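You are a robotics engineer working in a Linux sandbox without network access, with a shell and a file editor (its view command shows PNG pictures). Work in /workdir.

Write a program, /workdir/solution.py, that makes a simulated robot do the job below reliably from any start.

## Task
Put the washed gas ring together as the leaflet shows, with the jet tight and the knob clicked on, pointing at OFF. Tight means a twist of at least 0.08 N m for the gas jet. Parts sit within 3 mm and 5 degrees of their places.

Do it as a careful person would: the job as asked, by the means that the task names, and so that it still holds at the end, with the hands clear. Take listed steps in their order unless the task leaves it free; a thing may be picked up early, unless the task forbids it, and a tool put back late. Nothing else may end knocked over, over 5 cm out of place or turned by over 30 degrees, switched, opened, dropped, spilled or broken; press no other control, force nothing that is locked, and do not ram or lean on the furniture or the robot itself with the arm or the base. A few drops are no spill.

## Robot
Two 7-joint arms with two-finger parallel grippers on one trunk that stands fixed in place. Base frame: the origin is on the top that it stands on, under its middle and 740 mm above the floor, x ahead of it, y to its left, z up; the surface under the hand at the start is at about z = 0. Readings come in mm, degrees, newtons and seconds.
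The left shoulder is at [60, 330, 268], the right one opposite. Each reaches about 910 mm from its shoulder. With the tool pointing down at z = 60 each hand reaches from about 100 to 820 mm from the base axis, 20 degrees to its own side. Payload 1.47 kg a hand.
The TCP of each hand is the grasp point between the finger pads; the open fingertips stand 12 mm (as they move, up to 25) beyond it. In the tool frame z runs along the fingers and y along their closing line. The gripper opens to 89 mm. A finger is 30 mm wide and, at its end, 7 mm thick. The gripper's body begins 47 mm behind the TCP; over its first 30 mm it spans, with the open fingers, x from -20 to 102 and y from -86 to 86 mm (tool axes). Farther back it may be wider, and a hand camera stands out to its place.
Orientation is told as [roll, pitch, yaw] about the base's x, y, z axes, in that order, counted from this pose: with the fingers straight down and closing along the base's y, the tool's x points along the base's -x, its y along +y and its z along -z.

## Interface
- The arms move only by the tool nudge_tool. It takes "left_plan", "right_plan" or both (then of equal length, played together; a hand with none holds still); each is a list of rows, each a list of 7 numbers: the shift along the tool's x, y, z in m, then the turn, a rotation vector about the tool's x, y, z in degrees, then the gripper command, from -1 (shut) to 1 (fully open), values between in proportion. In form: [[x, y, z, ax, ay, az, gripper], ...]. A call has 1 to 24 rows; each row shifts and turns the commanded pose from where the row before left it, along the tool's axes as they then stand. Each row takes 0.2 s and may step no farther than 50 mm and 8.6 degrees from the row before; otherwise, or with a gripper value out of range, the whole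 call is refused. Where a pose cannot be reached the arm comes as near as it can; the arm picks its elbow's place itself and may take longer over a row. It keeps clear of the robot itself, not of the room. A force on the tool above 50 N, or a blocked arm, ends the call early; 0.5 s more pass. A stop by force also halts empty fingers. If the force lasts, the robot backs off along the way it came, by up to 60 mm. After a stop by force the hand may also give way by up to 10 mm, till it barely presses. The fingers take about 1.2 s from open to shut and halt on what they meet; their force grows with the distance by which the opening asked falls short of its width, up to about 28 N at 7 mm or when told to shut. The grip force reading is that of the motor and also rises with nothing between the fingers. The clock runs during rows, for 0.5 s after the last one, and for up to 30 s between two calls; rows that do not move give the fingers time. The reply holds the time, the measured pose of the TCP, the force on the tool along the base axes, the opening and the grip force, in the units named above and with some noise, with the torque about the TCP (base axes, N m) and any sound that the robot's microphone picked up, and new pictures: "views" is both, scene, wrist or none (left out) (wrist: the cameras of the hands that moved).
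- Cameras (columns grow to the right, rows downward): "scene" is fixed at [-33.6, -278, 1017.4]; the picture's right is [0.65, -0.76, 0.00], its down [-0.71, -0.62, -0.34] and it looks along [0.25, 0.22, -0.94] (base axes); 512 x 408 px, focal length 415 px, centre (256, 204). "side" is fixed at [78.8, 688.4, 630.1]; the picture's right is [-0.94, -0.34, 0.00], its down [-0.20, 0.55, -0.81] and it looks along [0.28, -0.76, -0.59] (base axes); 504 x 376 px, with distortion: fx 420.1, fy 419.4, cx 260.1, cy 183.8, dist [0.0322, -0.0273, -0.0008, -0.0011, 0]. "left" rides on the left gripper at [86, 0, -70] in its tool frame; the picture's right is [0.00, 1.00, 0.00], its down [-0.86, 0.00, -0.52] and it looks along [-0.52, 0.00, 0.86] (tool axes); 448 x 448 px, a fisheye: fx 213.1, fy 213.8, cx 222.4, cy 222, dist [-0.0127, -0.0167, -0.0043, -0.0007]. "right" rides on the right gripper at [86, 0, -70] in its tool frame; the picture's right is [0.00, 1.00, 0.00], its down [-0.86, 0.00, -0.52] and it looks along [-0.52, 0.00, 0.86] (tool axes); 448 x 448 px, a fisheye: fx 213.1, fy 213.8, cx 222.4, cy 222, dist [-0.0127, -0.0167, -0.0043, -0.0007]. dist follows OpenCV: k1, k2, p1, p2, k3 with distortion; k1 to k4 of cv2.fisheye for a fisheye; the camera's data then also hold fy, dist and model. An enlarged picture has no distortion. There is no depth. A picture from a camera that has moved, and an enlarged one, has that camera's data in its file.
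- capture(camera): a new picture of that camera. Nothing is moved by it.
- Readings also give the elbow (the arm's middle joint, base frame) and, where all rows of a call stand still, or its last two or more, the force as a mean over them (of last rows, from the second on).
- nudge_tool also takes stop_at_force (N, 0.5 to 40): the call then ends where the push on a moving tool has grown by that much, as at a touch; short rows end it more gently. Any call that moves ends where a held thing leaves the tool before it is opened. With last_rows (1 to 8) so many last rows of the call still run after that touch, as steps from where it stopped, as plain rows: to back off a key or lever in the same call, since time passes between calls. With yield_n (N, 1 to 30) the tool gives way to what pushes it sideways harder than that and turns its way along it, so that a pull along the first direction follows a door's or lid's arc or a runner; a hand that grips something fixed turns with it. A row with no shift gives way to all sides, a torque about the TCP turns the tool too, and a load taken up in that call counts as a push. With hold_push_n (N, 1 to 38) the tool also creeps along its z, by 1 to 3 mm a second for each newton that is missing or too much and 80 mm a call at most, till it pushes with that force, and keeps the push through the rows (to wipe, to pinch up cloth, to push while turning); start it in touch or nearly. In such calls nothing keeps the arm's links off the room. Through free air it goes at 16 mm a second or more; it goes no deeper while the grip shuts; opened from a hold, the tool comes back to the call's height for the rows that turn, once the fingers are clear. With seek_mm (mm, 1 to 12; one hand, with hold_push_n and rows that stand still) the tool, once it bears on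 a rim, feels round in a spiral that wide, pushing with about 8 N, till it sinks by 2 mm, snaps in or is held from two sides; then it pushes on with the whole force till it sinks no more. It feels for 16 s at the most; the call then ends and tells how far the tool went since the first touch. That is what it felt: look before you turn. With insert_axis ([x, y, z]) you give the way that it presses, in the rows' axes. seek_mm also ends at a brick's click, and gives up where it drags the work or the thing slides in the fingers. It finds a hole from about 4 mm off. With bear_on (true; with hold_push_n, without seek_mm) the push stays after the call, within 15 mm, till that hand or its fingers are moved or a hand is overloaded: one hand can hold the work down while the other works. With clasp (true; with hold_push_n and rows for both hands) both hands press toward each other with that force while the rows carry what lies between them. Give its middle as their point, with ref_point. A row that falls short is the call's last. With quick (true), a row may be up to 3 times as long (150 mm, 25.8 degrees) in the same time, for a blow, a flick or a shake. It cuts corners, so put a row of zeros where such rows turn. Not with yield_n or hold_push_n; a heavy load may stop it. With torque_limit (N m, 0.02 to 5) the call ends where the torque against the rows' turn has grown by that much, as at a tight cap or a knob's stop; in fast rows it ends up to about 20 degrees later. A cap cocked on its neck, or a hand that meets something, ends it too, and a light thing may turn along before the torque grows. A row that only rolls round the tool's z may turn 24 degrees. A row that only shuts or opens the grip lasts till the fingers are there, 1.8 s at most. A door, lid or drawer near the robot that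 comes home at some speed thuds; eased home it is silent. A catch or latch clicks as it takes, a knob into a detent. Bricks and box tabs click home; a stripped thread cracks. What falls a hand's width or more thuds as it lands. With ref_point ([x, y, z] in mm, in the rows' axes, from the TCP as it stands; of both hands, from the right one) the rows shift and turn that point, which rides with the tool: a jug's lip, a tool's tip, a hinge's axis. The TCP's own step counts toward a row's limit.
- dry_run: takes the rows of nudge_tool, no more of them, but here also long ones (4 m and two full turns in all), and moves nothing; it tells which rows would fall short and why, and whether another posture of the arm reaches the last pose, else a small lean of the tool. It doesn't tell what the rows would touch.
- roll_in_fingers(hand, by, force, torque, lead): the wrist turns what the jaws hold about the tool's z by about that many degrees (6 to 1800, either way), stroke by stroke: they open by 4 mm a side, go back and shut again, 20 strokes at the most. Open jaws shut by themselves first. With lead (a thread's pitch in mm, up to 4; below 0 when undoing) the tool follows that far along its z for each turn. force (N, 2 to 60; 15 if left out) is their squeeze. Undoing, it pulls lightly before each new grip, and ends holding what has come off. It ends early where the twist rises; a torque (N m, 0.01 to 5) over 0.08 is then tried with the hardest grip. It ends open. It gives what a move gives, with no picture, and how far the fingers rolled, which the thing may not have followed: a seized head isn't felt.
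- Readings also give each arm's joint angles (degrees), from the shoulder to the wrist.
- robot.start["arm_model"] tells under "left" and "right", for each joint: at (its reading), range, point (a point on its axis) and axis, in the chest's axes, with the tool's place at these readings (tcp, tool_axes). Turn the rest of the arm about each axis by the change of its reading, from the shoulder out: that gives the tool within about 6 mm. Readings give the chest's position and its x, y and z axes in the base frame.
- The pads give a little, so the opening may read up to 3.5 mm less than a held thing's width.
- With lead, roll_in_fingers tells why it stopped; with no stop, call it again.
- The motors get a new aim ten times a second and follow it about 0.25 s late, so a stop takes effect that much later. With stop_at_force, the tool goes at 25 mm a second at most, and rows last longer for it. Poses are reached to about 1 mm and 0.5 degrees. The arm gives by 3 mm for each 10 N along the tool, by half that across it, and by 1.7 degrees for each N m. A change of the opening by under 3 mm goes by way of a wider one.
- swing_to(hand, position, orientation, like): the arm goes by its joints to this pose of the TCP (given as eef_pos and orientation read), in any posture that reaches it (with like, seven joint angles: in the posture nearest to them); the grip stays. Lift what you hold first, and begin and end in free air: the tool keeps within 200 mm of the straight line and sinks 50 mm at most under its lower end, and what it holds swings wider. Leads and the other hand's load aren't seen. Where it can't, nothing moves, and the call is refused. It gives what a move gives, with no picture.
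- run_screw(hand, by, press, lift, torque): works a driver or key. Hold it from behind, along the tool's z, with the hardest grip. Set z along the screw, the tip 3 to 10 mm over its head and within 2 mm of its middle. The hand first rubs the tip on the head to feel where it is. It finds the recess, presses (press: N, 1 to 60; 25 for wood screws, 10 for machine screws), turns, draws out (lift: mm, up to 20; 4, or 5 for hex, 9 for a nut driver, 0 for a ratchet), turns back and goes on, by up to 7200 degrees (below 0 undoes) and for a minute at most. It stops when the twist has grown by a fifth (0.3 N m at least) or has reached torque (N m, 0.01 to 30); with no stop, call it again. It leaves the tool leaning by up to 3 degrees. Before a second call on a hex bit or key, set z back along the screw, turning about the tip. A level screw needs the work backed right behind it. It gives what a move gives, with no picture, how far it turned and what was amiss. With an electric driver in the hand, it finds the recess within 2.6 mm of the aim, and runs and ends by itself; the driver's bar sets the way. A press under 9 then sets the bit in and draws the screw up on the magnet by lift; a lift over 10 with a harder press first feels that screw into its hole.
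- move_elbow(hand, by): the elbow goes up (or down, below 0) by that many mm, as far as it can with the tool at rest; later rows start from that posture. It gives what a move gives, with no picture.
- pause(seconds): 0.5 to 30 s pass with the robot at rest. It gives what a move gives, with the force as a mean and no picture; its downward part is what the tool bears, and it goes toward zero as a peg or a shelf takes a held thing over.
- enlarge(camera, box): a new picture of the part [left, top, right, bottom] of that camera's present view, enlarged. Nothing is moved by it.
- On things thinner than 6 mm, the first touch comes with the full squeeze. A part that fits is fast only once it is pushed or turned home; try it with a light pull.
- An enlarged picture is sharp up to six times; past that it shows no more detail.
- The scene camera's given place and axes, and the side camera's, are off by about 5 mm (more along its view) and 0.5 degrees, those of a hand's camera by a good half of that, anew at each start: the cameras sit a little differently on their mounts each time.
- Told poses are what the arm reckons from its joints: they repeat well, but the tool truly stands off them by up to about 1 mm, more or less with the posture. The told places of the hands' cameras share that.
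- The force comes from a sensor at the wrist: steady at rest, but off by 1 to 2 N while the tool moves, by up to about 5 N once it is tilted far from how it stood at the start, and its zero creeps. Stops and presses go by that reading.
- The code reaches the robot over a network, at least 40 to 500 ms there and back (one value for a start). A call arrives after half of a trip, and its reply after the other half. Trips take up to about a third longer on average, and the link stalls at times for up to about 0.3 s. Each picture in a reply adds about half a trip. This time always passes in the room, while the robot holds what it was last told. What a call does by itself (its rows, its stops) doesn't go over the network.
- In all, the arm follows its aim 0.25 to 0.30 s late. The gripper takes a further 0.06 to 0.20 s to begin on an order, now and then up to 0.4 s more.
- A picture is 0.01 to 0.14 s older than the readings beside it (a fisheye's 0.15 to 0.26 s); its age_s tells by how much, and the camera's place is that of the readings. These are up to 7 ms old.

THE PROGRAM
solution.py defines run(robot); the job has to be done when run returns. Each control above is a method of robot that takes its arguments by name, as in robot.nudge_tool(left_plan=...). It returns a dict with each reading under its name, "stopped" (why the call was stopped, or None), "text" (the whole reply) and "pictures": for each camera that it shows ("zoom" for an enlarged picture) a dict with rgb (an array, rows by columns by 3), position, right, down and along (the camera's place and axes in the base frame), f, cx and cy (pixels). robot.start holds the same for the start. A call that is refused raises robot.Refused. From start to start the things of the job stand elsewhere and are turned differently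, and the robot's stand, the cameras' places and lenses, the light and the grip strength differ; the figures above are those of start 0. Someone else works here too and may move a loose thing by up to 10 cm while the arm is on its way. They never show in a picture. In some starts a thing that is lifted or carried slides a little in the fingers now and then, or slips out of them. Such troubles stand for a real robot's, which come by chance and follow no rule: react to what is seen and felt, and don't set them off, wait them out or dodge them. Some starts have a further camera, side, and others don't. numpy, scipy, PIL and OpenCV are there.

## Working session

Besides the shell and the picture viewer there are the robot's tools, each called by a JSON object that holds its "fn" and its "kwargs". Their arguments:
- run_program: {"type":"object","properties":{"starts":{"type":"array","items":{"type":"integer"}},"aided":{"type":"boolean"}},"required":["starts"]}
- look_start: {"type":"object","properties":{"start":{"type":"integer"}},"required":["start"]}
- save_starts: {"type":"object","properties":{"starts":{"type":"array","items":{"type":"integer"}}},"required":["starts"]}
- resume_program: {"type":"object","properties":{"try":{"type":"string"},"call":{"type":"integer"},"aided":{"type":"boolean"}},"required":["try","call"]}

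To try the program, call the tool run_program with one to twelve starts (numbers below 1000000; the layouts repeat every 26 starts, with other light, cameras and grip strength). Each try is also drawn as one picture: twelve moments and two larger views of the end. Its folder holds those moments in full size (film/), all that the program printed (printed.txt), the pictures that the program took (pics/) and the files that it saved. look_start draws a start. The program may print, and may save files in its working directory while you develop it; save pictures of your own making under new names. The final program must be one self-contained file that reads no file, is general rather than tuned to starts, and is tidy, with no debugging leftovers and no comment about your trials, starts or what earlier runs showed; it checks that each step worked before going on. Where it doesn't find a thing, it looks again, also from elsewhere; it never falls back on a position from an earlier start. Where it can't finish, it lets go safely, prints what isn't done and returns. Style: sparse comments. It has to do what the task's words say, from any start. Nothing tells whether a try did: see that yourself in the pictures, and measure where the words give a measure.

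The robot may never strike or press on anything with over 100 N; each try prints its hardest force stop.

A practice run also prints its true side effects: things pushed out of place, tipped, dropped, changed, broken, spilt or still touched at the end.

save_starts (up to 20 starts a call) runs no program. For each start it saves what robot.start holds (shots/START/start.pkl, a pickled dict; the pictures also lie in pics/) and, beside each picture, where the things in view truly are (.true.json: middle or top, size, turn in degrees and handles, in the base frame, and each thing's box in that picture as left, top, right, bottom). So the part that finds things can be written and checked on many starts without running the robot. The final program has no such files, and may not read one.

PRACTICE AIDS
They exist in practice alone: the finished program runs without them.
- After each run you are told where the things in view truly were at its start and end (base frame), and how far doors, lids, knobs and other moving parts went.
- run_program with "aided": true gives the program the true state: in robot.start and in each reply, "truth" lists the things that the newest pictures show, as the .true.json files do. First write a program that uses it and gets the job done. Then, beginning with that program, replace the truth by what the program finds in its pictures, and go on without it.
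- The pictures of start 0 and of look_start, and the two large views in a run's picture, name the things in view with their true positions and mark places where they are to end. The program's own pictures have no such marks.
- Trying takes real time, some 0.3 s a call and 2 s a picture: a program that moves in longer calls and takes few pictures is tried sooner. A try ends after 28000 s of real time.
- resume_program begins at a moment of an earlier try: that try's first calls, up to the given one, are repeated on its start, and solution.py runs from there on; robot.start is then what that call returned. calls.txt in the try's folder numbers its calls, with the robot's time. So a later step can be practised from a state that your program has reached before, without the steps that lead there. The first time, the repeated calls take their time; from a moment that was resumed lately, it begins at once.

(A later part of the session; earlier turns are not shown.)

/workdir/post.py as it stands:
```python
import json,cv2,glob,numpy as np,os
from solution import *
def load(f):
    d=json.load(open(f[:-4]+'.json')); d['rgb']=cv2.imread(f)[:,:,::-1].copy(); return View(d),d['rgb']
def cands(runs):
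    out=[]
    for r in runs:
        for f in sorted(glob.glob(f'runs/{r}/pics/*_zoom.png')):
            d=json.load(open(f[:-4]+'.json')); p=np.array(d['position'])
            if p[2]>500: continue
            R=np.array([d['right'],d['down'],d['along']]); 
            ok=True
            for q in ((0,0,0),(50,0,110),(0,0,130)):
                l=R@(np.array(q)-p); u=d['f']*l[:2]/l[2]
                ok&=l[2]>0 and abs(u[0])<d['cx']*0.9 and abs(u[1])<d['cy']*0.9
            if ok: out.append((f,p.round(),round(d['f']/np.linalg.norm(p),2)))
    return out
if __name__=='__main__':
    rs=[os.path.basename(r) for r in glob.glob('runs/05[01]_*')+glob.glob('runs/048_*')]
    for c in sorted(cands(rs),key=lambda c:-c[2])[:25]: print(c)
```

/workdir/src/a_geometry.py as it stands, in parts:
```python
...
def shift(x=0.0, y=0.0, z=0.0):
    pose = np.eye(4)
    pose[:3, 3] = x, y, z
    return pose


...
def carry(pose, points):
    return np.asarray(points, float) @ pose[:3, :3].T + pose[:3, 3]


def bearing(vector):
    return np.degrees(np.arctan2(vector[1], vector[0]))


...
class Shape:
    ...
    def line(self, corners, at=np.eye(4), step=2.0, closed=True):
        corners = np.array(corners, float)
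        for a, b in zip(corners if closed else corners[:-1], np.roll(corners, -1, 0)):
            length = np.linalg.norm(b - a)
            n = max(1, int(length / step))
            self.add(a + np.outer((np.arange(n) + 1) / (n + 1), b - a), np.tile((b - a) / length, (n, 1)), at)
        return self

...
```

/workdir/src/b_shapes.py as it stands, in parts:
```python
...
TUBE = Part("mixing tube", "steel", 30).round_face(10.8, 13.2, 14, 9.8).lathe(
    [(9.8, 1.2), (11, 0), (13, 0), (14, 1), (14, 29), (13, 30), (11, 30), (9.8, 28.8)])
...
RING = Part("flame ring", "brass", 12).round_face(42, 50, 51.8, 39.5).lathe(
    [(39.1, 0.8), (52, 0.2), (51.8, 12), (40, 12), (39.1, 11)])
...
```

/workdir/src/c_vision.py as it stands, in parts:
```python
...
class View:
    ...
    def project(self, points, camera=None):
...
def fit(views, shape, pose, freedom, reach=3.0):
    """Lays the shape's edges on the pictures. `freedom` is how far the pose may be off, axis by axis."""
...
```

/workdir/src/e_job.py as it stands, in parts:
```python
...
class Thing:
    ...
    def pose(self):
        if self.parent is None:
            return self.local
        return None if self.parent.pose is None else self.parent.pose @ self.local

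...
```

{"fn": "run_program", "kwargs": {"starts": [500,501,502,503,504,505,506,507,508,509,510,511]}}

```text
start 500: the program ran to its end; ended at 826 s after 414 calls; force stops 0; side effects: none; picture: runs/053_start500/film.png
truly, at the start (base frame, mm): spill dish middle [422.0, -135.0, 10.0], turned -97.0 degrees; mixing tube middle [265.0, -220.0, 15.0], turned 151.0 degrees; burner head middle [457.0, -564.0, 12.0], turned -85.0 degrees; flame ring middle [243.0, -75.0, 6.0], turned -179.0 degrees; ring cover middle [310.0, -567.0, 7.0], turned -97.0 degrees; inner crown middle [187.0, -443.0, 8.0], turned -147.0 degrees; flame cap middle [87.0, -594.0, 8.0], turned 127.0 degrees; pot support middle [274.0, -689.0, 47.0], turned -87.0 degrees; pot support middle [320.0, -687.0, 47.0], turned -87.0 degrees; pot support middle [366.0, -685.0, 47.0], turned -87.0 degrees; pot support middle [412.0, -682.0, 47.0], turned -87.0 degrees; gas jet middle [164.0, -330.0, 10.0], turned -76.0 degrees; gas knob middle [158.0, -259.0, 13.0], turned 76.0 degrees; top nut middle [130.0, -837.0, 9.0], turned -90.0 degrees; foil-wrapped potato middle [343.0, 54.0, 24.0], turned 12.0 degrees; white mill head middle [218.0, -823.0, 17.0], turned -90.0 degrees
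truly, at the end (base frame, mm): spill dish middle [413.0, -375.0, 68.0], turned -142.0 degrees; mixing tube middle [413.0, -375.0, 79.0], turned 164.0 degrees; burner head middle [412.0, -375.0, 86.0], turned -73.0 degrees; flame ring middle [413.0, -375.0, 93.0], turned 166.0 degrees; ring cover middle [412.0, -375.0, 101.0], turned -51.0 degrees; inner crown middle [412.0, -375.0, 100.0], turned -88.0 degrees; flame cap middle [412.0, -375.0, 110.0], turned -173.0 degrees; pot support middle [364.0, -423.0, 92.0], turned -135.0 degrees; pot support middle [364.0, -327.0, 92.0], turned 135.0 degrees; pot support middle [460.0, -423.0, 92.0], turned -45.0 degrees; pot support middle [460.0, -327.0, 92.0], turned 45.0 degrees; gas jet middle [412.0, -375.0, 74.0], turned -149.0 degrees; gas knob middle [300.0, -375.0, 73.0], turned -90.0 degrees; top nut middle [130.0, -837.0, 9.0], turned -90.0 degrees; white mill head middle [218.0, -823.0, 17.0], turned -90.0 degrees; salt grinding ring middle [113.0, -917.0, 8.0], turned -90.0 degrees
The gas ring is together.

start 501: the program ran to its end; ended at 797 s after 394 calls; force stops 0; side effects: none; picture: runs/053_start501/film.png
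truly, at the start (base frame, mm): spill dish middle [434.0, 184.0, 10.0], turned 75.0 degrees; mixing tube middle [222.0, -35.0, 15.0], turned 65.0 degrees; burner head middle [458.0, -261.0, 12.0], turned -100.0 degrees; flame ring middle [276.0, 196.0, 6.0], turned 89.0 degrees; ring cover middle [317.0, -266.0, 7.0], turned -93.0 degrees; inner crown middle [169.0, -351.0, 8.0], turned 146.0 degrees; flame cap middle [105.0, -129.0, 8.0], turned -102.0 degrees; pot support middle [306.0, -382.0, 47.0], turned -86.0 degrees; pot support middle [352.0, -378.0, 47.0], turned -86.0 degrees; pot support middle [398.0, -375.0, 47.0], turned -86.0 degrees; pot support middle [444.0, -372.0, 47.0], turned -86.0 degrees; gas jet middle [263.0, 87.0, 10.0], turned 148.0 degrees; gas knob middle [178.0, 128.0, 13.0], turned -134.0 degrees; gas ring body middle [402.0, -75.0, 38.0], turned -90.0 degrees; blue draining holder middle [375.0, -380.0, 16.0], turned -86.0 degrees; leaflet middle [634.0, -75.0, 133.0], turned -90.0 degrees
truly, at the end (base frame, mm): spill dish middle [411.0, -75.0, 68.0], turned 60.0 degrees; mixing tube middle [412.0, -75.0, 79.0], turned 35.0 degrees; burner head middle [412.0, -75.0, 86.0], turned -70.0 degrees; flame ring middle [412.0, -75.0, 93.0], turned 44.0 degrees; ring cover middle [413.0, -74.0, 101.0], turned -79.0 degrees; inner crown middle [412.0, -75.0, 100.0], turned 146.0 degrees; flame cap middle [412.0, -75.0, 110.0], turned -155.0 degrees; pot support middle [364.0, -123.0, 92.0], turned -135.0 degrees; pot support middle [364.0, -27.0, 92.0], turned 135.0 degrees; pot support middle [460.0, -122.0, 92.0], turned -45.0 degrees; pot support middle [460.0, -27.0, 92.0], turned 45.0 degrees; gas jet middle [412.0, -75.0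, 74.0], turned 133.0 degrees; gas knob middle [300.0, -75.0, 73.0], turned -90.0 degrees; blue roasting pan middle [380.0, 665.0, 26.0], turned -90.0 degrees; mill spindle middle [188.0, -697.0, 88.0], turned -90.0 degrees; foil-wrapped potato middle [343.0, 440.0, 24.0], turned 6.0 degrees
Trying again: the flame cap has slipped out of the fingers.
The gas ring is together.

start 502: the program ran to its end; ended at 661 s after 401 calls; force stops 0; side effects: none; picture: runs/053_start502/film.png
truly, at the start (base frame, mm): spill dish middle [418.0, 73.0, 10.0], turned 86.0 degrees; mixing tube middle [155.0, 45.0, 15.0], turned -143.0 degrees; burner head middle [443.0, -363.0, 12.0], turned -81.0 degrees; flame ring middle [258.0, 46.0, 6.0], turned -77.0 degrees; ring cover middle [304.0, -364.0, 7.0], turned -172.0 degrees; inner crown middle [169.0, -352.0, 8.0], turned 93.0 degrees; flame cap middle [127.0, -208.0, 8.0], turned -7.0 degrees; pot support middle [332.0, -483.0, 47.0], turned -93.0 degrees; pot support middle [378.0, -485.0, 47.0], turned -93.0 degrees; pot support middle [424.0, -487.0, 47.0], turned -93.0 degrees; pot support middle [470.0, -490.0, 47.0], turned -93.0 degrees; gas jet middle [218.0, -41.0, 10.0], turned 95.0 degrees; gas knob middle [220.0, -189.0, 13.0], turned 15.0 degrees; blue draining holder middle [401.0, -490.0, 16.0], turned -93.0 degrees; leaflet middle [634.0, -175.0, 133.0], turned -90.0 degrees; gas ring body middle [402.0, -175.0, 38.0], turned -90.0 degrees
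truly, at the end (base frame, mm): spill dish middle [413.0, -174.0, 68.0], turned -4.0 degrees; mixing tube middle [412.0, -174.0, 79.0], turned 157.0 degrees; burner head middle [413.0, -175.0, 86.0], turned -51.0 degrees; flame ring middle [413.0, -175.0, 93.0], turned -137.0 degrees; ring cover middle [412.0, -174.0, 101.0], turned -142.0 degrees; inner crown middle [413.0, -175.0, 100.0], turned 122.0 degrees; flame cap middle [413.0, -174.0, 110.0], turned -52.0 degrees; pot support middle [364.0, -223.0, 92.0], turned -135.0 degrees; pot support middle [364.0, -127.0, 92.0], turned 135.0 degrees; pot support middle [460.0, -223.0, 92.0], turned -45.0 degrees; pot support middle [460.0, -127.0, 92.0], turned 45.0 degrees; gas jet middle [412.0, -175.0, 74.0], turned 65.0 degrees; gas knob middle [300.0, -175.0, 73.0], turned -90.0 degrees; blue roasting pan middle [380.0, 565.0, 26.0], turned -90.0 degrees; salt grinding ring middle [113.0, -717.0, 8.0], turned -90.0 degrees; mill spindle middle [188.0, -797.0, 88.0], turned -90.0 degrees
Trying again: the burner head is not where it was.
The gas ring is together.

start 503: the program ran to its end; ended at 1046 s after 557 calls; force stops 0; side effects: none; picture: runs/053_start503/film.png
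truly, at the start (base frame, mm): spill dish middle [379.0, 67.0, 10.0], turned -71.0 degrees; mixing tube middle [108.0, -435.0, 15.0], turned 18.0 degrees; burner head middle [468.0, -361.0, 12.0], turned -87.0 degrees; flame ring middle [186.0, 105.0, 6.0], turned -84.0 degrees; ring cover middle [235.0, -362.0, 7.0], turned -84.0 degrees; inner crown middle [353.0, -343.0, 8.0], turned -27.0 degrees; flame cap middle [162.0, -224.0, 8.0], turned 114.0 degrees; pot support middle [379.0, -485.0, 47.0], turned -93.0 degrees; pot support middle [425.0, -488.0, 47.0], turned -93.0 degrees; pot support middle [471.0, -491.0, 47.0], turned -93.0 degrees; pot support middle [517.0, -493.0, 47.0], turned -93.0 degrees; gas jet middle [182.0, -76.0, 10.0], turned -4.0 degrees; gas knob middle [185.0, -12.0, 13.0], turned 67.0 degrees; mill spindle middle [188.0, -797.0, 88.0], turned -90.0 degrees; clear mill barrel middle [328.0, -703.0, 35.0], turned -90.0 degrees; white mill foot middle [203.0, -710.0, 15.0], turned -90.0 degrees
truly, at the end (base frame, mm): spill dish middle [413.0, -175.0, 68.0], turned -114.0 degrees; burner head middle [412.0, -175.0, 86.0], turned -57.0 degrees; flame ring middle [413.0, -175.0, 93.0], turned -144.0 degrees; ring cover middle [413.0, -175.0, 101.0], turned -53.0 degrees; inner crown middle [413.0, -175.0, 100.0], turned 3.0 degrees; flame cap middle [413.0, -175.0, 110.0], turned 93.0 degrees; pot support middle [364.0, -223.0, 92.0], turned -135.0 degrees; pot support middle [364.0, -127.0, 92.0], turned 135.0 degrees; pot support middle [460.0, -223.0, 92.0], turned -45.0 degrees; pot support middle [460.0, -127.0, 92.0], turned 45.0 degrees; gas jet middle [412.0, -175.0, 74.0], turned -18.0 degrees; gas knob middle [300.0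, -175.0, 73.0], turned -90.0 degrees; blue roasting pan middle [380.0, 565.0, 26.0], turned -90.0 degrees; salt grinding ring middle [113.0, -717.0, 8.0], turned -90.0 degrees; mill spindle middle [188.0, -797.0, 88.0], turned -90.0 degrees; top nut middle [130.0, -637.0, 9.0], turned -90.0 degrees
Trying again: the right arm was stopped (stopped in row 8 (right hand): the held thing left the tool; the commanded pose is now the measured one).
Trying again: the right arm was stopped (stopped in row 1 (right hand): the held thing left the tool; the commanded pose is now the measured one).
Trying again: the right arm was stopped (stopped in row 10 (right hand): the held thing left the tool; the commanded pose is now the measured one).
Trying again: the right arm was stopped (stopped in row 17 (right hand): the held thing left the tool; the commanded pose is now the measured one).
The gas ring is together.

start 504: the program ran to its end; ended at 840 s after 444 calls; force stops 0; side effects: none; picture: runs/053_start504/film.png
truly, at the start (base frame, mm): spill dish middle [441.0, -132.0, 10.0], turned -88.0 degrees; mixing tube middle [109.0, -464.0, 15.0], turned -40.0 degrees; burner head middle [466.0, -553.0, 12.0], turned -93.0 degrees; flame ring middle [283.0, -69.0, 6.0], turned 111.0 degrees; ring cover middle [112.0, -572.0, 7.0], turned 174.0 degrees; inner crown middle [219.0, -380.0, 8.0], turned -75.0 degrees; flame cap middle [221.0, -559.0, 8.0], turned 172.0 degrees; pot support middle [275.0, -665.0, 47.0], turned -92.0 degrees; pot support middle [321.0, -666.0, 47.0], turned -92.0 degrees; pot support middle [367.0, -668.0, 47.0], turned -92.0 degrees; pot support middle [413.0, -669.0, 47.0], turned -92.0 degrees; gas jet middle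 [158.0, -320.0, 10.0], turned 103.0 degrees; gas knob middle [202.0, -211.0, 13.0], turned -110.0 degrees; top nut middle [130.0, -837.0, 9.0], turned -90.0 degrees; white mill head middle [218.0, -823.0, 17.0], turned -90.0 degrees; salt grinding ring middle [113.0, -917.0, 8.0], turned -90.0 degrees
truly, at the end (base frame, mm): spill dish middle [413.0, -375.0, 68.0], turned -147.0 degrees; mixing tube middle [412.0, -375.0, 79.0], turned 5.0 degrees; burner head middle [412.0, -376.0, 86.0], turned -78.0 degrees; flame ring middle [413.0, -376.0, 93.0], turned 97.0 degrees; ring cover middle [413.0, -375.0, 101.0], turned -96.0 degrees; inner crown middle [412.0, -375.0, 100.0], turned -1.0 degrees; flame cap middle [412.0, -375.0, 110.0], turned -129.0 degrees; pot support middle [365.0, -423.0, 92.0], turned -135.0 degrees; pot support middle [364.0, -327.0, 92.0], turned 135.0 degrees; pot support middle [460.0, -423.0, 92.0], turned -45.0 degrees; pot support middle [460.0, -327.0, 92.0], turned 45.0 degrees; gas jet middle [412.0, -375.0, 74.0], turned 74.0 degrees; gas knob middle [300.0, -375.0, 73.0], turned -90.0 degrees; top nut middle [130.0, -837.0, 9.0], turned -90.0 degrees; white mill head middle [218.0, -823.0, 17.0], turned -90.0 degrees; salt grinding ring middle [113.0, -917.0, 8.0], turned -90.0 degrees
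The gas ring is together.

start 505: the program ran to its end; ended at 1296 s after 705 calls; force stops 0; side effects: none; picture: runs/053_start505/film.png
truly, at the start (base frame, mm): spill dish middle [401.0, 62.0, 10.0], turned -65.0 degrees; mixing tube middle [248.0, -351.0, 15.0], turned 39.0 degrees; burner head middle [433.0, -356.0, 12.0], turned -97.0 degrees; flame ring middle [225.0, 125.0, 6.0], turned 8.0 degrees; ring cover middle [99.0, -462.0, 7.0], turned -91.0 degrees; inner crown middle [153.0, -243.0, 8.0], turned 126.0 degrees; flame cap middle [108.0, -79.0, 8.0], turned 11.0 degrees; pot support middle [364.0, -483.0, 47.0], turned -85.0 degrees; pot support middle [410.0, -479.0, 47.0], turned -85.0 degrees; pot support middle [455.0, -476.0, 47.0], turned -85.0 degrees; pot support middle [501.0, -472.0, 47.0], turned -85.0 degrees; gas jet middle [219.0, -210.0, 10.0], turned 114.0 degrees; gas knob middle [237.0, 5.0, 13.0], turned -63.0 degrees; clear mill barrel middle [328.0, -703.0, 35.0], turned -90.0 degrees; white mill head middle [218.0, -623.0, 17.0], turned -90.0 degrees; mill spindle middle [188.0, -797.0, 88.0], turned -90.0 degrees
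truly, at the end (base frame, mm): spill dish middle [413.0, -175.0, 68.0], turned -80.0 degrees; mixing tube middle [413.0, -175.0, 79.0], turned 26.0 degrees; burner head middle [413.0, -174.0, 86.0], turned -75.0 degrees; flame ring middle [413.0, -174.0, 93.0], turned -37.0 degrees; ring cover middle [413.0, -175.0, 101.0], turned -46.0 degrees; inner crown middle [412.0, -175.0, 100.0], turned 81.0 degrees; flame cap middle [412.0, -174.0, 110.0], turned -49.0 degrees; pot support middle [364.0, -223.0, 92.0], turned -135.0 degrees; pot support middle [364.0, -126.0, 92.0], turned 136.0 degrees; pot support middle [460.0, -223.0, 92.0], turned -45.0 degrees; pot support middle [460.0, -127.0, 92.0], turned 45.0 degrees; gas jet middle [412.0, -175.0, 74.0], turned 54.0 degrees; gas knob middle [300.0, -175.0, 73.0], turned -90.0 degrees; blue roasting pan middle [380.0, 565.0, 26.0], turned -90.0 degrees; salt grinding ring middle [113.0, -717.0, 8.0], turned -90.0 degrees; mill spindle middle [188.0, -797.0, 88.0], turned -90.0 degrees
Trying again: the right arm was stopped (stopped in row 10 (right hand): the held thing left the tool; the commanded pose is now the measured one).
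Trying again: the right arm was stopped (stopped in row 13 (right hand): the held thing left the tool; the commanded pose is now the measured one).
Trying again: the pot support is not where it was.
The gas ring is together.

start 506: the program ran to its end; ended at 872 s after 450 calls; force stops 0; side effects: none; picture: runs/053_start506/film.png
truly, at the start (base frame, mm): spill dish middle [359.0, 269.0, 10.0], turned 102.0 degrees; mixing tube middle [156.0, -218.0, 15.0], turned -123.0 degrees; burner head middle [400.0, -206.0, 12.0], turned -83.0 degrees; flame ring middle [198.0, 211.0, 6.0], turned -100.0 degrees; ring cover middle [257.0, -203.0, 7.0], turned 174.0 degrees; inner crown middle [140.0, 46.0, 8.0], turned -71.0 degrees; flame cap middle [66.0, -179.0, 8.0], turned 94.0 degrees; pot support middle [172.0, -316.0, 47.0], turned -99.0 degrees; pot support middle [218.0, -323.0, 47.0], turned -99.0 degrees; pot support middle [263.0, -331.0, 47.0], turned -99.0 degrees; pot support middle [309.0, -338.0, 47.0], turned -99.0 degrees; gas jet middle [156.0, 112.0, 10.0], turned 41.0 degrees; gas knob middle [28.0, 120.0, 13.0], turned 136.0 degrees; gas ring body middle [352.0, -25.0, 38.0], turned -90.0 degrees; leaflet middle [584.0, -25.0, 133.0], turned -90.0 degrees; blue draining holder middle [240.0, -331.0, 16.0], turned -99.0 degrees
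truly, at the end (base frame, mm): spill dish middle [363.0, -24.0, 68.0], turned 162.0 degrees; mixing tube middle [363.0, -25.0, 79.0], turned -123.0 degrees; burner head middle [362.0, -25.0, 86.0], turned -52.0 degrees; flame ring middle [362.0, -25.0, 93.0], turned -144.0 degrees; ring cover middle [363.0, -25.0, 101.0], turned -156.0 degrees; inner crown middle [362.0, -25.0, 100.0], turned -116.0 degrees; flame cap middle [362.0, -24.0, 110.0], turned 19.0 degrees; pot support middle [314.0, -73.0, 92.0], turned -135.0 degrees; pot support middle [314.0, 23.0, 92.0], turned 135.0 degrees; pot support middle [410.0, -73.0, 92.0], turned -45.0 degrees; pot support middle [410.0, 23.0, 92.0], turned 45.0 degrees; gas jet middle [362.0, -25.0, 74.0], turned -6.0 degrees; gas knob middle [250.0, -25.0, 73.0], turned -90.0 degrees; mill spindle middle [138.0, -647.0, 88.0], turned -90.0 degrees; foil-wrapped potato middle [293.0, 490.0, 24.0], turned 6.0 degrees; blue roasting pan middle [330.0, 715.0, 26.0], turned -90.0 degrees
The gas ring is together.

start 507: the program ran to its end; ended at 738 s after 392 calls; force stops 0; side effects: none; picture: runs/053_start507/film.png
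truly, at the start (base frame, mm): spill dish middle [424.0, -112.0, 10.0], turned -93.0 degrees; mixing tube middle [96.0, -570.0, 15.0], turned 166.0 degrees; burner head middle [411.0, -555.0, 12.0], turned -86.0 degrees; flame ring middle [253.0, -140.0, 6.0], turned 115.0 degrees; ring cover middle [275.0, -551.0, 7.0], turned -92.0 degrees; inner crown middle [165.0, -407.0, 8.0], turned 56.0 degrees; flame cap middle [194.0, -689.0, 8.0], turned 97.0 degrees; pot support middle [266.0, -676.0, 47.0], turned -95.0 degrees; pot support middle [312.0, -680.0, 47.0], turned -95.0 degrees; pot support middle [358.0, -683.0, 47.0], turned -95.0 degrees; pot support middle [404.0, -687.0, 47.0], turned -95.0 degrees; gas jet middle [188.0, -329.0, 10.0], turned -45.0 degrees; gas knob middle [229.0, -254.0, 13.0], turned 12.0 degrees; foil-wrapped potato middle [343.0, 54.0, 24.0], turned 12.0 degrees; foil-wrapped potato middle [233.0, 54.0, 24.0], turned -10.0 degrees; foil-wrapped potato middle [343.0, 140.0, 24.0], turned 6.0 degrees
truly, at the end (base frame, mm): spill dish middle [413.0, -375.0, 68.0], turned -152.0 degrees; mixing tube middle [412.0, -376.0, 79.0], turned -104.0 degrees; burner head middle [412.0, -375.0, 86.0], turned -72.0 degrees; flame ring middle [413.0, -375.0, 93.0], turned 115.0 degrees; ring cover middle [413.0, -375.0, 101.0], turned -31.0 degrees; inner crown middle [412.0, -375.0, 100.0], turned 72.0 degrees; flame cap middle [412.0, -374.0, 110.0], turned 171.0 degrees; pot support middle [364.0, -423.0, 92.0], turned -135.0 degrees; pot support middle [364.0, -327.0, 92.0], turned 135.0 degrees; pot support middle [460.0, -423.0, 92.0], turned -45.0 degrees; pot support middle [460.0, -327.0, 92.0], turned 45.0 degrees; gas jet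 middle [412.0, -375.0, 74.0], turned -105.0 degrees; gas knob middle [300.0, -375.0, 73.0], turned -90.0 degrees; top nut middle [130.0, -837.0, 9.0], turned -90.0 degrees; white mill head middle [218.0, -823.0, 17.0], turned -90.0 degrees; blue roasting pan middle [380.0, 365.0, 26.0], turned -90.0 degrees
The gas ring is together.

start 508: the program ran to its end; ended at 1253 s after 598 calls; force stops 0; side effects: none; picture: runs/053_start508/film.png
truly, at the start (base frame, mm): spill dish middle [391.0, 232.0, 10.0], turned -94.0 degrees; mixing tube middle [160.0, -68.0, 15.0], turned -53.0 degrees; burner head middle [381.0, -208.0, 12.0], turned -85.0 degrees; flame ring middle [215.0, 163.0, 6.0], turned 156.0 degrees; ring cover middle [227.0, -209.0, 7.0], turned -101.0 degrees; inner crown middle [97.0, -22.0, 8.0], turned 98.0 degrees; flame cap middle [47.0, -226.0, 8.0], turned 120.0 degrees; pot support middle [201.0, -337.0, 47.0], turned -87.0 degrees; pot support middle [247.0, -335.0, 47.0], turned -87.0 degrees; pot support middle [293.0, -332.0, 47.0], turned -87.0 degrees; pot support middle [339.0, -330.0, 47.0], turned -87.0 degrees; gas jet middle [53.0, 93.0, 10.0], turned -125.0 degrees; gas knob middle [133.0, 46.0, 13.0], turned 68.0 degrees; blue draining holder middle [270.0, -337.0, 16.0], turned -87.0 degrees; gas ring body middle [352.0, -25.0, 38.0], turned -90.0 degrees; leaflet middle [584.0, -25.0, 133.0], turned -90.0 degrees
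truly, at the end (base frame, mm): spill dish middle [362.0, -26.0, 68.0], turned -78.0 degrees; mixing tube middle [363.0, -25.0, 79.0], turned -53.0 degrees; burner head middle [363.0, -25.0, 86.0], turned -54.0 degrees; flame ring middle [363.0, -25.0, 93.0], turned 96.0 degrees; ring cover middle [363.0, -25.0, 101.0], turned -71.0 degrees; inner crown middle [362.0, -25.0, 100.0], turned 99.0 degrees; flame cap middle [362.0, -25.0, 110.0], turned 61.0 degrees; pot support middle [314.0, -73.0, 92.0], turned -135.0 degrees; pot support middle [314.0, 23.0, 92.0], turned 135.0 degrees; pot support middle [410.0, -73.0, 92.0], turned -45.0 degrees; pot support middle [410.0, 23.0, 92.0], turned 45.0 degrees; gas jet middle [362.0, -25.0, 74.0], turned -158.0 degrees; gas knob middle [250.0, -25.0, 73.0], turned -90.0 degrees; mill spindle middle [138.0, -647.0, 88.0], turned -90.0 degrees; foil-wrapped potato middle [293.0, 490.0, 24.0], turned 6.0 degrees; blue roasting pan middle [330.0, 715.0, 26.0], turned -90.0 degrees
Trying again: the right arm was stopped (stopped in row 5 (right hand): the held thing left the tool; the commanded pose is now the measured one).
Trying again: the right arm was stopped (stopped in row 17 (right hand): the held thing left the tool; the commanded pose is now the measured one).
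Trying again: the right arm was stopped (stopped in row 8 (right hand): the held thing left the tool; the commanded pose is now the measured one).
Trying again: the right arm was stopped (stopped in row 13 (right hand): the held thing left the tool; the commanded pose is now the measured one).
The gas ring is together.

start 509: the program ran to its end; ended at 631 s after 390 calls; force stops 0; side effects: none; picture: runs/053_start509/film.png
truly, at the start (base frame, mm): spill dish middle [425.0, 55.0, 10.0], turned -1.0 degrees; mixing tube middle [148.0, 10.0, 15.0], turned 58.0 degrees; burner head middle [438.0, -376.0, 12.0], turned 174.0 degrees; flame ring middle [260.0, 57.0, 6.0], turned 148.0 degrees; ring cover middle [304.0, -368.0, 7.0], turned -83.0 degrees; inner crown middle [198.0, -253.0, 8.0], turned -137.0 degrees; flame cap middle [87.0, -208.0, 8.0], turned 22.0 degrees; pot support middle [256.0, -486.0, 47.0], turned -92.0 degrees; pot support middle [302.0, -488.0, 47.0], turned -92.0 degrees; pot support middle [348.0, -489.0, 47.0], turned -92.0 degrees; pot support middle [394.0, -491.0, 47.0], turned -92.0 degrees; gas jet middle [181.0, -68.0, 10.0], turned 151.0 degrees; gas knob middle [82.0, -84.0, 13.0], turned -140.0 degrees; leaflet middle [634.0, -175.0, 133.0], turned -90.0 degrees; blue draining holder middle [325.0, -492.0, 16.0], turned -92.0 degrees; gas ring body middle [402.0, -175.0, 38.0], turned -90.0 degrees
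truly, at the end (base frame, mm): spill dish middle [413.0, -174.0, 68.0], turned -76.0 degrees; mixing tube middle [412.0, -175.0, 79.0], turned 13.0 degrees; burner head middle [413.0, -175.0, 86.0], turned -156.0 degrees; flame ring middle [413.0, -174.0, 93.0], turned 89.0 degrees; ring cover middle [413.0, -175.0, 101.0], turned -53.0 degrees; inner crown middle [412.0, -175.0, 100.0], turned -154.0 degrees; flame cap middle [412.0, -175.0, 110.0], turned -23.0 degrees; pot support middle [364.0, -223.0, 92.0], turned -135.0 degrees; pot support middle [364.0, -127.0, 92.0], turned 135.0 degrees; pot support middle [460.0, -223.0, 92.0], turned -45.0 degrees; pot support middle [460.0, -127.0, 92.0], turned 45.0 degrees; gas jet middle [412.0, -175.0, 74.0], turned 120.0 degrees; gas knob middle [300.0, -175.0, 73.0], turned -90.0 degrees; blue roasting pan middle [380.0, 565.0, 26.0], turned -90.0 degrees; salt grinding ring middle [113.0, -717.0, 8.0], turned -90.0 degrees; mill spindle middle [188.0, -797.0, 88.0], turned -90.0 degrees
The gas ring is together.

start 510: the program ran to its end; ended at 681 s after 390 calls; force stops 0; side effects: none; picture: runs/053_start510/film.png
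truly, at the start (base frame, mm): spill dish middle [444.0, 39.0, 10.0], turned -93.0 degrees; mixing tube middle [156.0, -160.0, 15.0], turned 25.0 degrees; burner head middle [447.0, -359.0, 12.0], turned -86.0 degrees; flame ring middle [283.0, 7.0, 6.0], turned 8.0 degrees; ring cover middle [306.0, -368.0, 7.0], turned -86.0 degrees; inner crown middle [62.0, -177.0, 8.0], turned 58.0 degrees; flame cap middle [152.0, -250.0, 8.0], turned 170.0 degrees; pot support middle [295.0, -478.0, 47.0], turned -93.0 degrees; pot support middle [341.0, -481.0, 47.0], turned -93.0 degrees; pot support middle [387.0, -483.0, 47.0], turned -93.0 degrees; pot support middle [433.0, -485.0, 47.0], turned -93.0 degrees; gas jet middle [94.0, -96.0, 10.0], turned -126.0 degrees; gas knob middle [175.0, 41.0, 13.0], turned -164.0 degrees; leaflet middle [634.0, -175.0, 133.0], turned -90.0 degrees; blue draining holder middle [364.0, -485.0, 16.0], turned -93.0 degrees; gas ring body middle [402.0, -175.0, 38.0], turned -90.0 degrees
truly, at the end (base frame, mm): spill dish middle [413.0, -174.0, 68.0], turned -167.0 degrees; mixing tube middle [413.0, -174.0, 79.0], turned -49.0 degrees; burner head middle [413.0, -175.0, 86.0], turned -42.0 degrees; flame ring middle [413.0, -174.0, 93.0], turned -23.0 degrees; ring cover middle [413.0, -174.0, 101.0], turned -71.0 degrees; inner crown middle [412.0, -174.0, 100.0], turned 14.0 degrees; flame cap middle [412.0, -175.0, 110.0], turned 140.0 degrees; pot support middle [365.0, -223.0, 92.0], turned -135.0 degrees; pot support middle [364.0, -127.0, 92.0], turned 135.0 degrees; pot support middle [460.0, -223.0, 92.0], turned -45.0 degrees; pot support middle [460.0, -127.0, 92.0], turned 45.0 degrees; gas jet middle [412.0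, -175.0, 74.0], turned -156.0 degrees; gas knob middle [300.0, -175.0, 73.0], turned -90.0 degrees; blue roasting pan middle [380.0, 565.0, 26.0], turned -90.0 degrees; salt grinding ring middle [113.0, -717.0, 8.0], turned -90.0 degrees; mill spindle middle [188.0, -797.0, 88.0], turned -90.0 degrees
The gas ring is together.

start 511: the program ran to its end; ended at 746 s after 392 calls; force stops 0; side effects: none; picture: runs/053_start511/film.png
truly, at the start (base frame, mm): spill dish middle [438.0, 176.0, 10.0], turned -96.0 degrees; mixing tube middle [105.0, -109.0, 15.0], turned 166.0 degrees; burner head middle [507.0, -324.0, 12.0], turned -66.0 degrees; flame ring middle [279.0, 224.0, 6.0], turned -100.0 degrees; ring cover middle [293.0, -207.0, 7.0], turned -83.0 degrees; inner crown middle [88.0, -226.0, 8.0], turned 13.0 degrees; flame cap middle [175.0, -136.0, 8.0], turned 24.0 degrees; pot support middle [247.0, -343.0, 47.0], turned -85.0 degrees; pot support middle [292.0, -339.0, 47.0], turned -85.0 degrees; pot support middle [338.0, -335.0, 47.0], turned -85.0 degrees; pot support middle [384.0, -331.0, 47.0], turned -85.0 degrees; gas jet middle [207.0, 108.0, 10.0], turned 98.0 degrees; gas knob middle [110.0, 42.0, 13.0], turned 23.0 degrees; gas ring body middle [402.0, -25.0, 38.0], turned -90.0 degrees; foil-wrapped potato middle [343.0, 404.0, 24.0], turned 12.0 degrees; leaflet middle [634.0, -25.0, 133.0], turned -90.0 degrees
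truly, at the end (base frame, mm): spill dish middle [412.0, -25.0, 68.0], turned -110.0 degrees; mixing tube middle [413.0, -25.0, 79.0], turned 152.0 degrees; burner head middle [412.0, -25.0, 86.0], turned -21.0 degrees; flame ring middle [412.0, -25.0, 93.0], turned -146.0 degrees; ring cover middle [413.0, -25.0, 101.0], turned -68.0 degrees; inner crown middle [412.0, -25.0, 100.0], turned -17.0 degrees; flame cap middle [413.0, -24.0, 110.0], turned 9.0 degrees; pot support middle [364.0, -73.0, 92.0], turned -135.0 degrees; pot support middle [364.0, 23.0, 92.0], turned 135.0 degrees; pot support middle [460.0, -73.0, 92.0], turned -45.0 degrees; pot support middle [460.0, 23.0, 92.0], turned 45.0 degrees; gas jet middle [412.0, -25.0, 74.0], turned 68.0 degrees; gas knob middle [300.0, -25.0, 73.0], turned -90.0 degrees; foil-wrapped potato middle [343.0, 490.0, 24.0], turned 6.0 degrees; mill spindle middle [188.0, -647.0, 88.0], turned -90.0 degrees; blue roasting pan middle [380.0, 715.0, 26.0], turned -90.0 degrees
The gas ring is together.
```

```bash
cd /workdir; python3 - <<'E'
import glob,cv2,numpy as np,json,os
fs=[]
for f in sorted(glob.glob('runs/053_start503/pics/*_zoom.png')):
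    d=json.load(open(f[:-4]+'.json')); p=np.array(d['position']); a=np.array(d['along'])
    hit=p+a*(85-p[2])/a[2]
    if p[2]<330 and np.hypot(hit[0]-412,hit[1]+175)<22 and d['f']>450: fs.append(f)
fs=fs[:15]; ims=[]
for f in fs:
    im=cv2.resize(cv2.imread(f),(220,220)); im=(255*(im/255)**0.7).astype(np.uint8)
    cv2.putText(im,os.path.basename(f)[:3],(4,18),0,0.6,(0,255,255),2); ims.append(im)
while len(ims)%5: ims.append(np.zeros((220,220,3),np.uint8))
cv2.imwrite('s.png',np.vstack([np.hstack(ims[i:i+5]) for i in range(0,len(ims),5)]))
E
```

```text
(no output)
```

View /workdir/s.png

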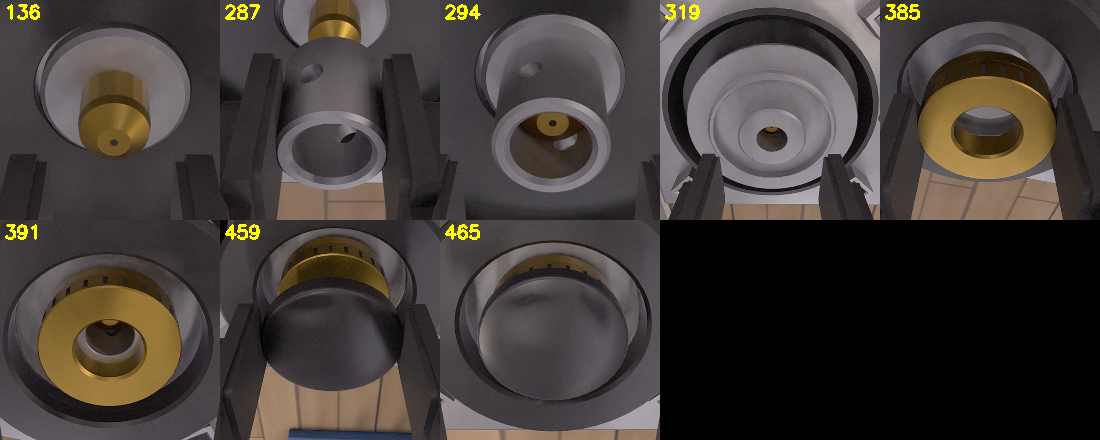

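```bash
cd /workdir; cat > unroll.py <<'E'
from post import *
import sys
def unroll(f,part,c,z0,r,h):
    v,rgb=load(f)
    best=max((fit([v],part,shift(c[0]+dx,c[1]+dy,z0),(3,3,1,.01,.01,.01),4) for dx in(-2,0,2) for dy in(-2,0,2)),key=lambda x:x.score)
    b=bearing(v.pose[:3,3]-best.pose[:3,3]); a=np.radians(b+np.linspace(-80,80,300)); z=np.linspace(h,0,int(h*7))
    A,Z=np.meshgrid(a,z); P=np.dstack([r*np.cos(A),r*np.sin(A),Z])
    u=v.project(carry(best.pose,P)).astype(np.float32)
    im=cv2.remap((255*(rgb/255)**0.7).astype(np.uint8),u,None,cv2.INTER_CUBIC)[:,:,::-1].copy()
    cv2.line(im,(0,len(z)//2),(299,len(z)//2),(0,255,0),1); cv2.putText(im,f.split('/')[1][-3:]+' %.2f'%best.score,(4,16),0,0.5,(0,255,255),1)
    return im,best.score
if __name__=='__main__':
    ims=[]
    for run,c in (('053_start503',(412,-175)),('053_start502',(412,-175)),('053_start509',(412,-175)),('053_start510',(412,-175)),('053_start505',(412,-175)),('053_start511',(412,-25)),('052_start437',(362,-25)),('053_start508',(362,-25))):
        cand=[]
        for f in sorted(glob.glob(f'runs/{run}/pics/*_zoom.png')):
            d=json.load(open(f[:-4]+'.json')); p=np.array(d['position']); a=np.array(d['along']); hit=p+a*(79-p[2])/a[2]
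            if 190<p[2]<225 and np.hypot(hit[0]-c[0],hit[1]-c[1])<14 and d['f']>700: cand.append(unroll(f,TUBE,c,64,14,30))
        ims.append(max(cand,key=lambda x:x[1])[0] if cand else np.zeros((210,300,3),np.uint8))
    cv2.imwrite('s.png',np.vstack([np.hstack(ims[:4]),np.hstack(ims[4:])]))
E
python3 unroll.py
```

```text
(no output)
```

View /workdir/s.png

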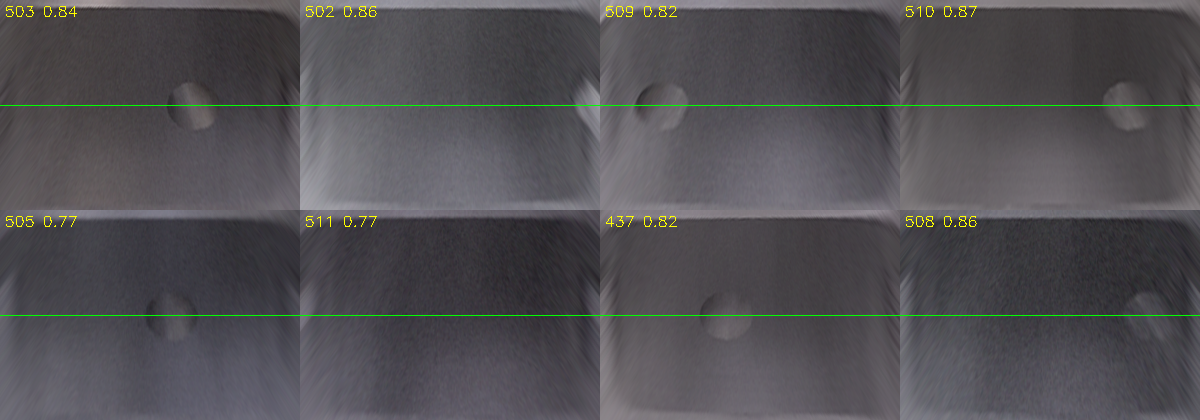

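```bash
cd /workdir; cat > unroll2.py <<'E'
from post import *
out=[]
for run,c in (('053_start502',(258,46)),('053_start509',(260,57)),('053_start510',(283,7)),('053_start507',(253,-140))):
    cand=[]
    for f in sorted(glob.glob(f'runs/{run}/pics/*_zoom.png')):
        d=json.load(open(f[:-4]+'.json')); p=np.array(d['position']); a=np.array(d['along']); hit=p+a*(6-p[2])/a[2]
        if p[2]<175 and np.hypot(hit[0]-c[0],hit[1]-c[1])<30:
            v,rgb=load(f); b=fit([v],RING,shift(*c),(3,3,1,.01,.01,.01),5); cand.append((b.score,f,b.pose))
    s,f,pose=max(cand,key=lambda x:x[0]); v,rgb=load(f)
    b=bearing(v.pose[:3,3]-pose[:3,3]); row=[]
    for r,off in ((52,0),(39.2,180)):
        a=np.radians(b+off+np.linspace(-35,35,600)); z=np.linspace(14,-2,150); A,Z=np.meshgrid(a,z)
        u=v.project(carry(pose,np.dstack([r*np.cos(A),r*np.sin(A),Z]))).astype(np.float32)
        im=cv2.remap((255*(rgb/255)**0.6).astype(np.uint8),u,None,cv2.INTER_CUBIC)[:,:,::-1].copy()
        for y in (19,75,131): cv2.line(im,(0,y),(40,y),(0,255,0),1)
        row.append(im)
    out.append(np.hstack(row)); print(f,round(s,2))
cv2.imwrite('s.png',np.vstack(out))
E
python3 unroll2.py
```

```text
runs/053_start502/pics/227_zoom.png 0.2
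runs/053_start509/pics/262_zoom.png 0.18
runs/053_start510/pics/226_zoom.png 0.14
runs/053_start507/pics/239_zoom.png 0.16
```

View /workdir/s.png

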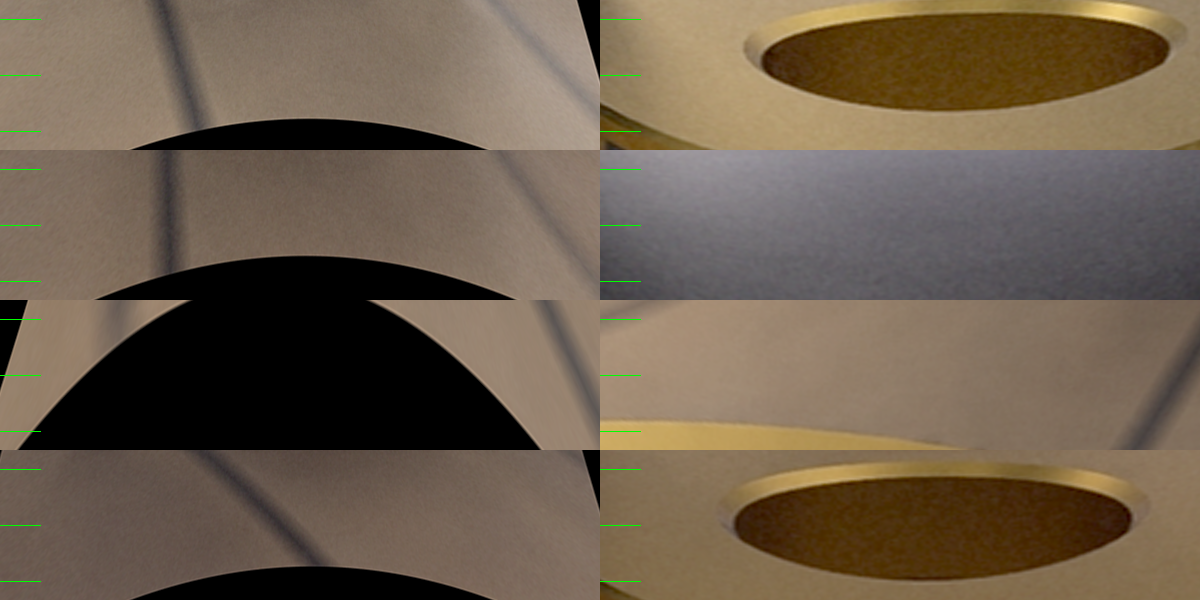

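```bash
cd /workdir; sed -i 's/p\[2\]<175 and np.hypot(hit\[0\]-c\[0\],hit\[1\]-c\[1\])<30/p[2]<200 and np.hypot(hit[0]-c[0],hit[1]-c[1])<80/' unroll2.py; python3 unroll2.py
```

```text
runs/053_start502/pics/164_zoom.png 0.74
runs/053_start509/pics/151_zoom.png 0.74
runs/053_start510/pics/151_zoom.png 0.69
runs/053_start507/pics/183_zoom.png 0.69
```

View /workdir/s.png

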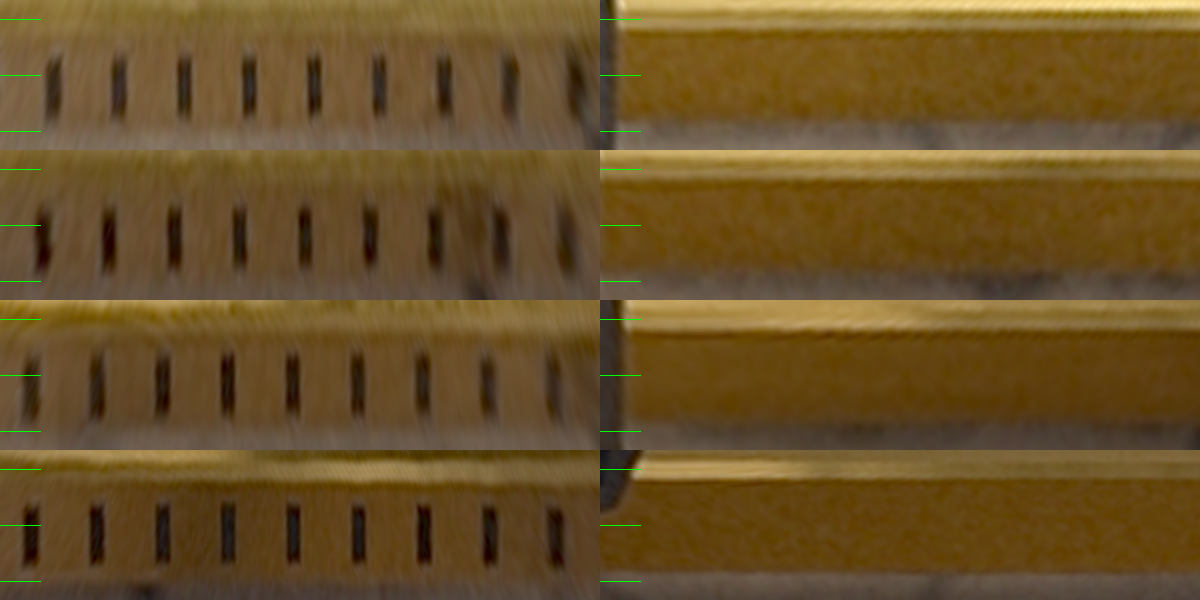

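```bash
cd /workdir && cmp solution.py clean_053.py && echo same && wc -l solution.py && python -m py_compile solution.py && grep -n "open(\|pickle\|imwrite\|imread\|truth\|np.load\|np.save" solution.py; grep -n "#" solution.py | head -80
```

```text
same
1657 solution.py
28:# ---------------------------------------------------------------- geometry
169:# ---------------------------------------------------------------- the things
214:SAG = shift(z=-0.5) @ turn(y=1)  # how a support stands in a socket
296:# ---------------------------------------------------------------- vision
586:        if found.score > 0.45 and rating > 2.2 or part is SUPPORT and found.score > 0.62:  # it may be black on black
634:# ---------------------------------------------------------------- the arms
772:        for end in ends:  # well within reach, and ahead of the robot's post and other arm
908:# ---------------------------------------------------------------- grips
910:# The fingers close along y on `width`, and open by `gap` on each side. A grip with a y takes a round part by its wall.
913:GRIPS = {  # for fitting a part; z is the height of the fingertips
925:PINCHES = {  # for moving a part, however it lies; z is the height of the middle of the touch
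940:# From a tilt up to this, a part that is let go falls upright.
1010:# ---------------------------------------------------------------- the job
1012:# A part goes `depth` deep into its seat, is pressed on towards `beyond` past it, and is let go `short` of it.
1021:    Step(CROWN, shift(z=92), 6, short=3.8, beyond=-3.8),  # any lower, the opening fingers would lift the cover
1026:PERCHES = [shift(x, y, 17) @ turn(y=18) for x, y in grid([-12, -8], [16, 8], 8)]  # of a support on a socket's rim
1031:POST_FOOT = np.r_[COLUMN[COLUMN[:, 2] < 50] * (51, 51, 1), grid([-112, -29, 96], [76, 29, 111], 9)]  # and its plate
1085:    # -------- the room
1155:    # -------- looking
1209:            doubt = 0.13 * (pose[0, 3] < -20)  # the robot's post can pass for a dark part
1356:    # -------- handling
```

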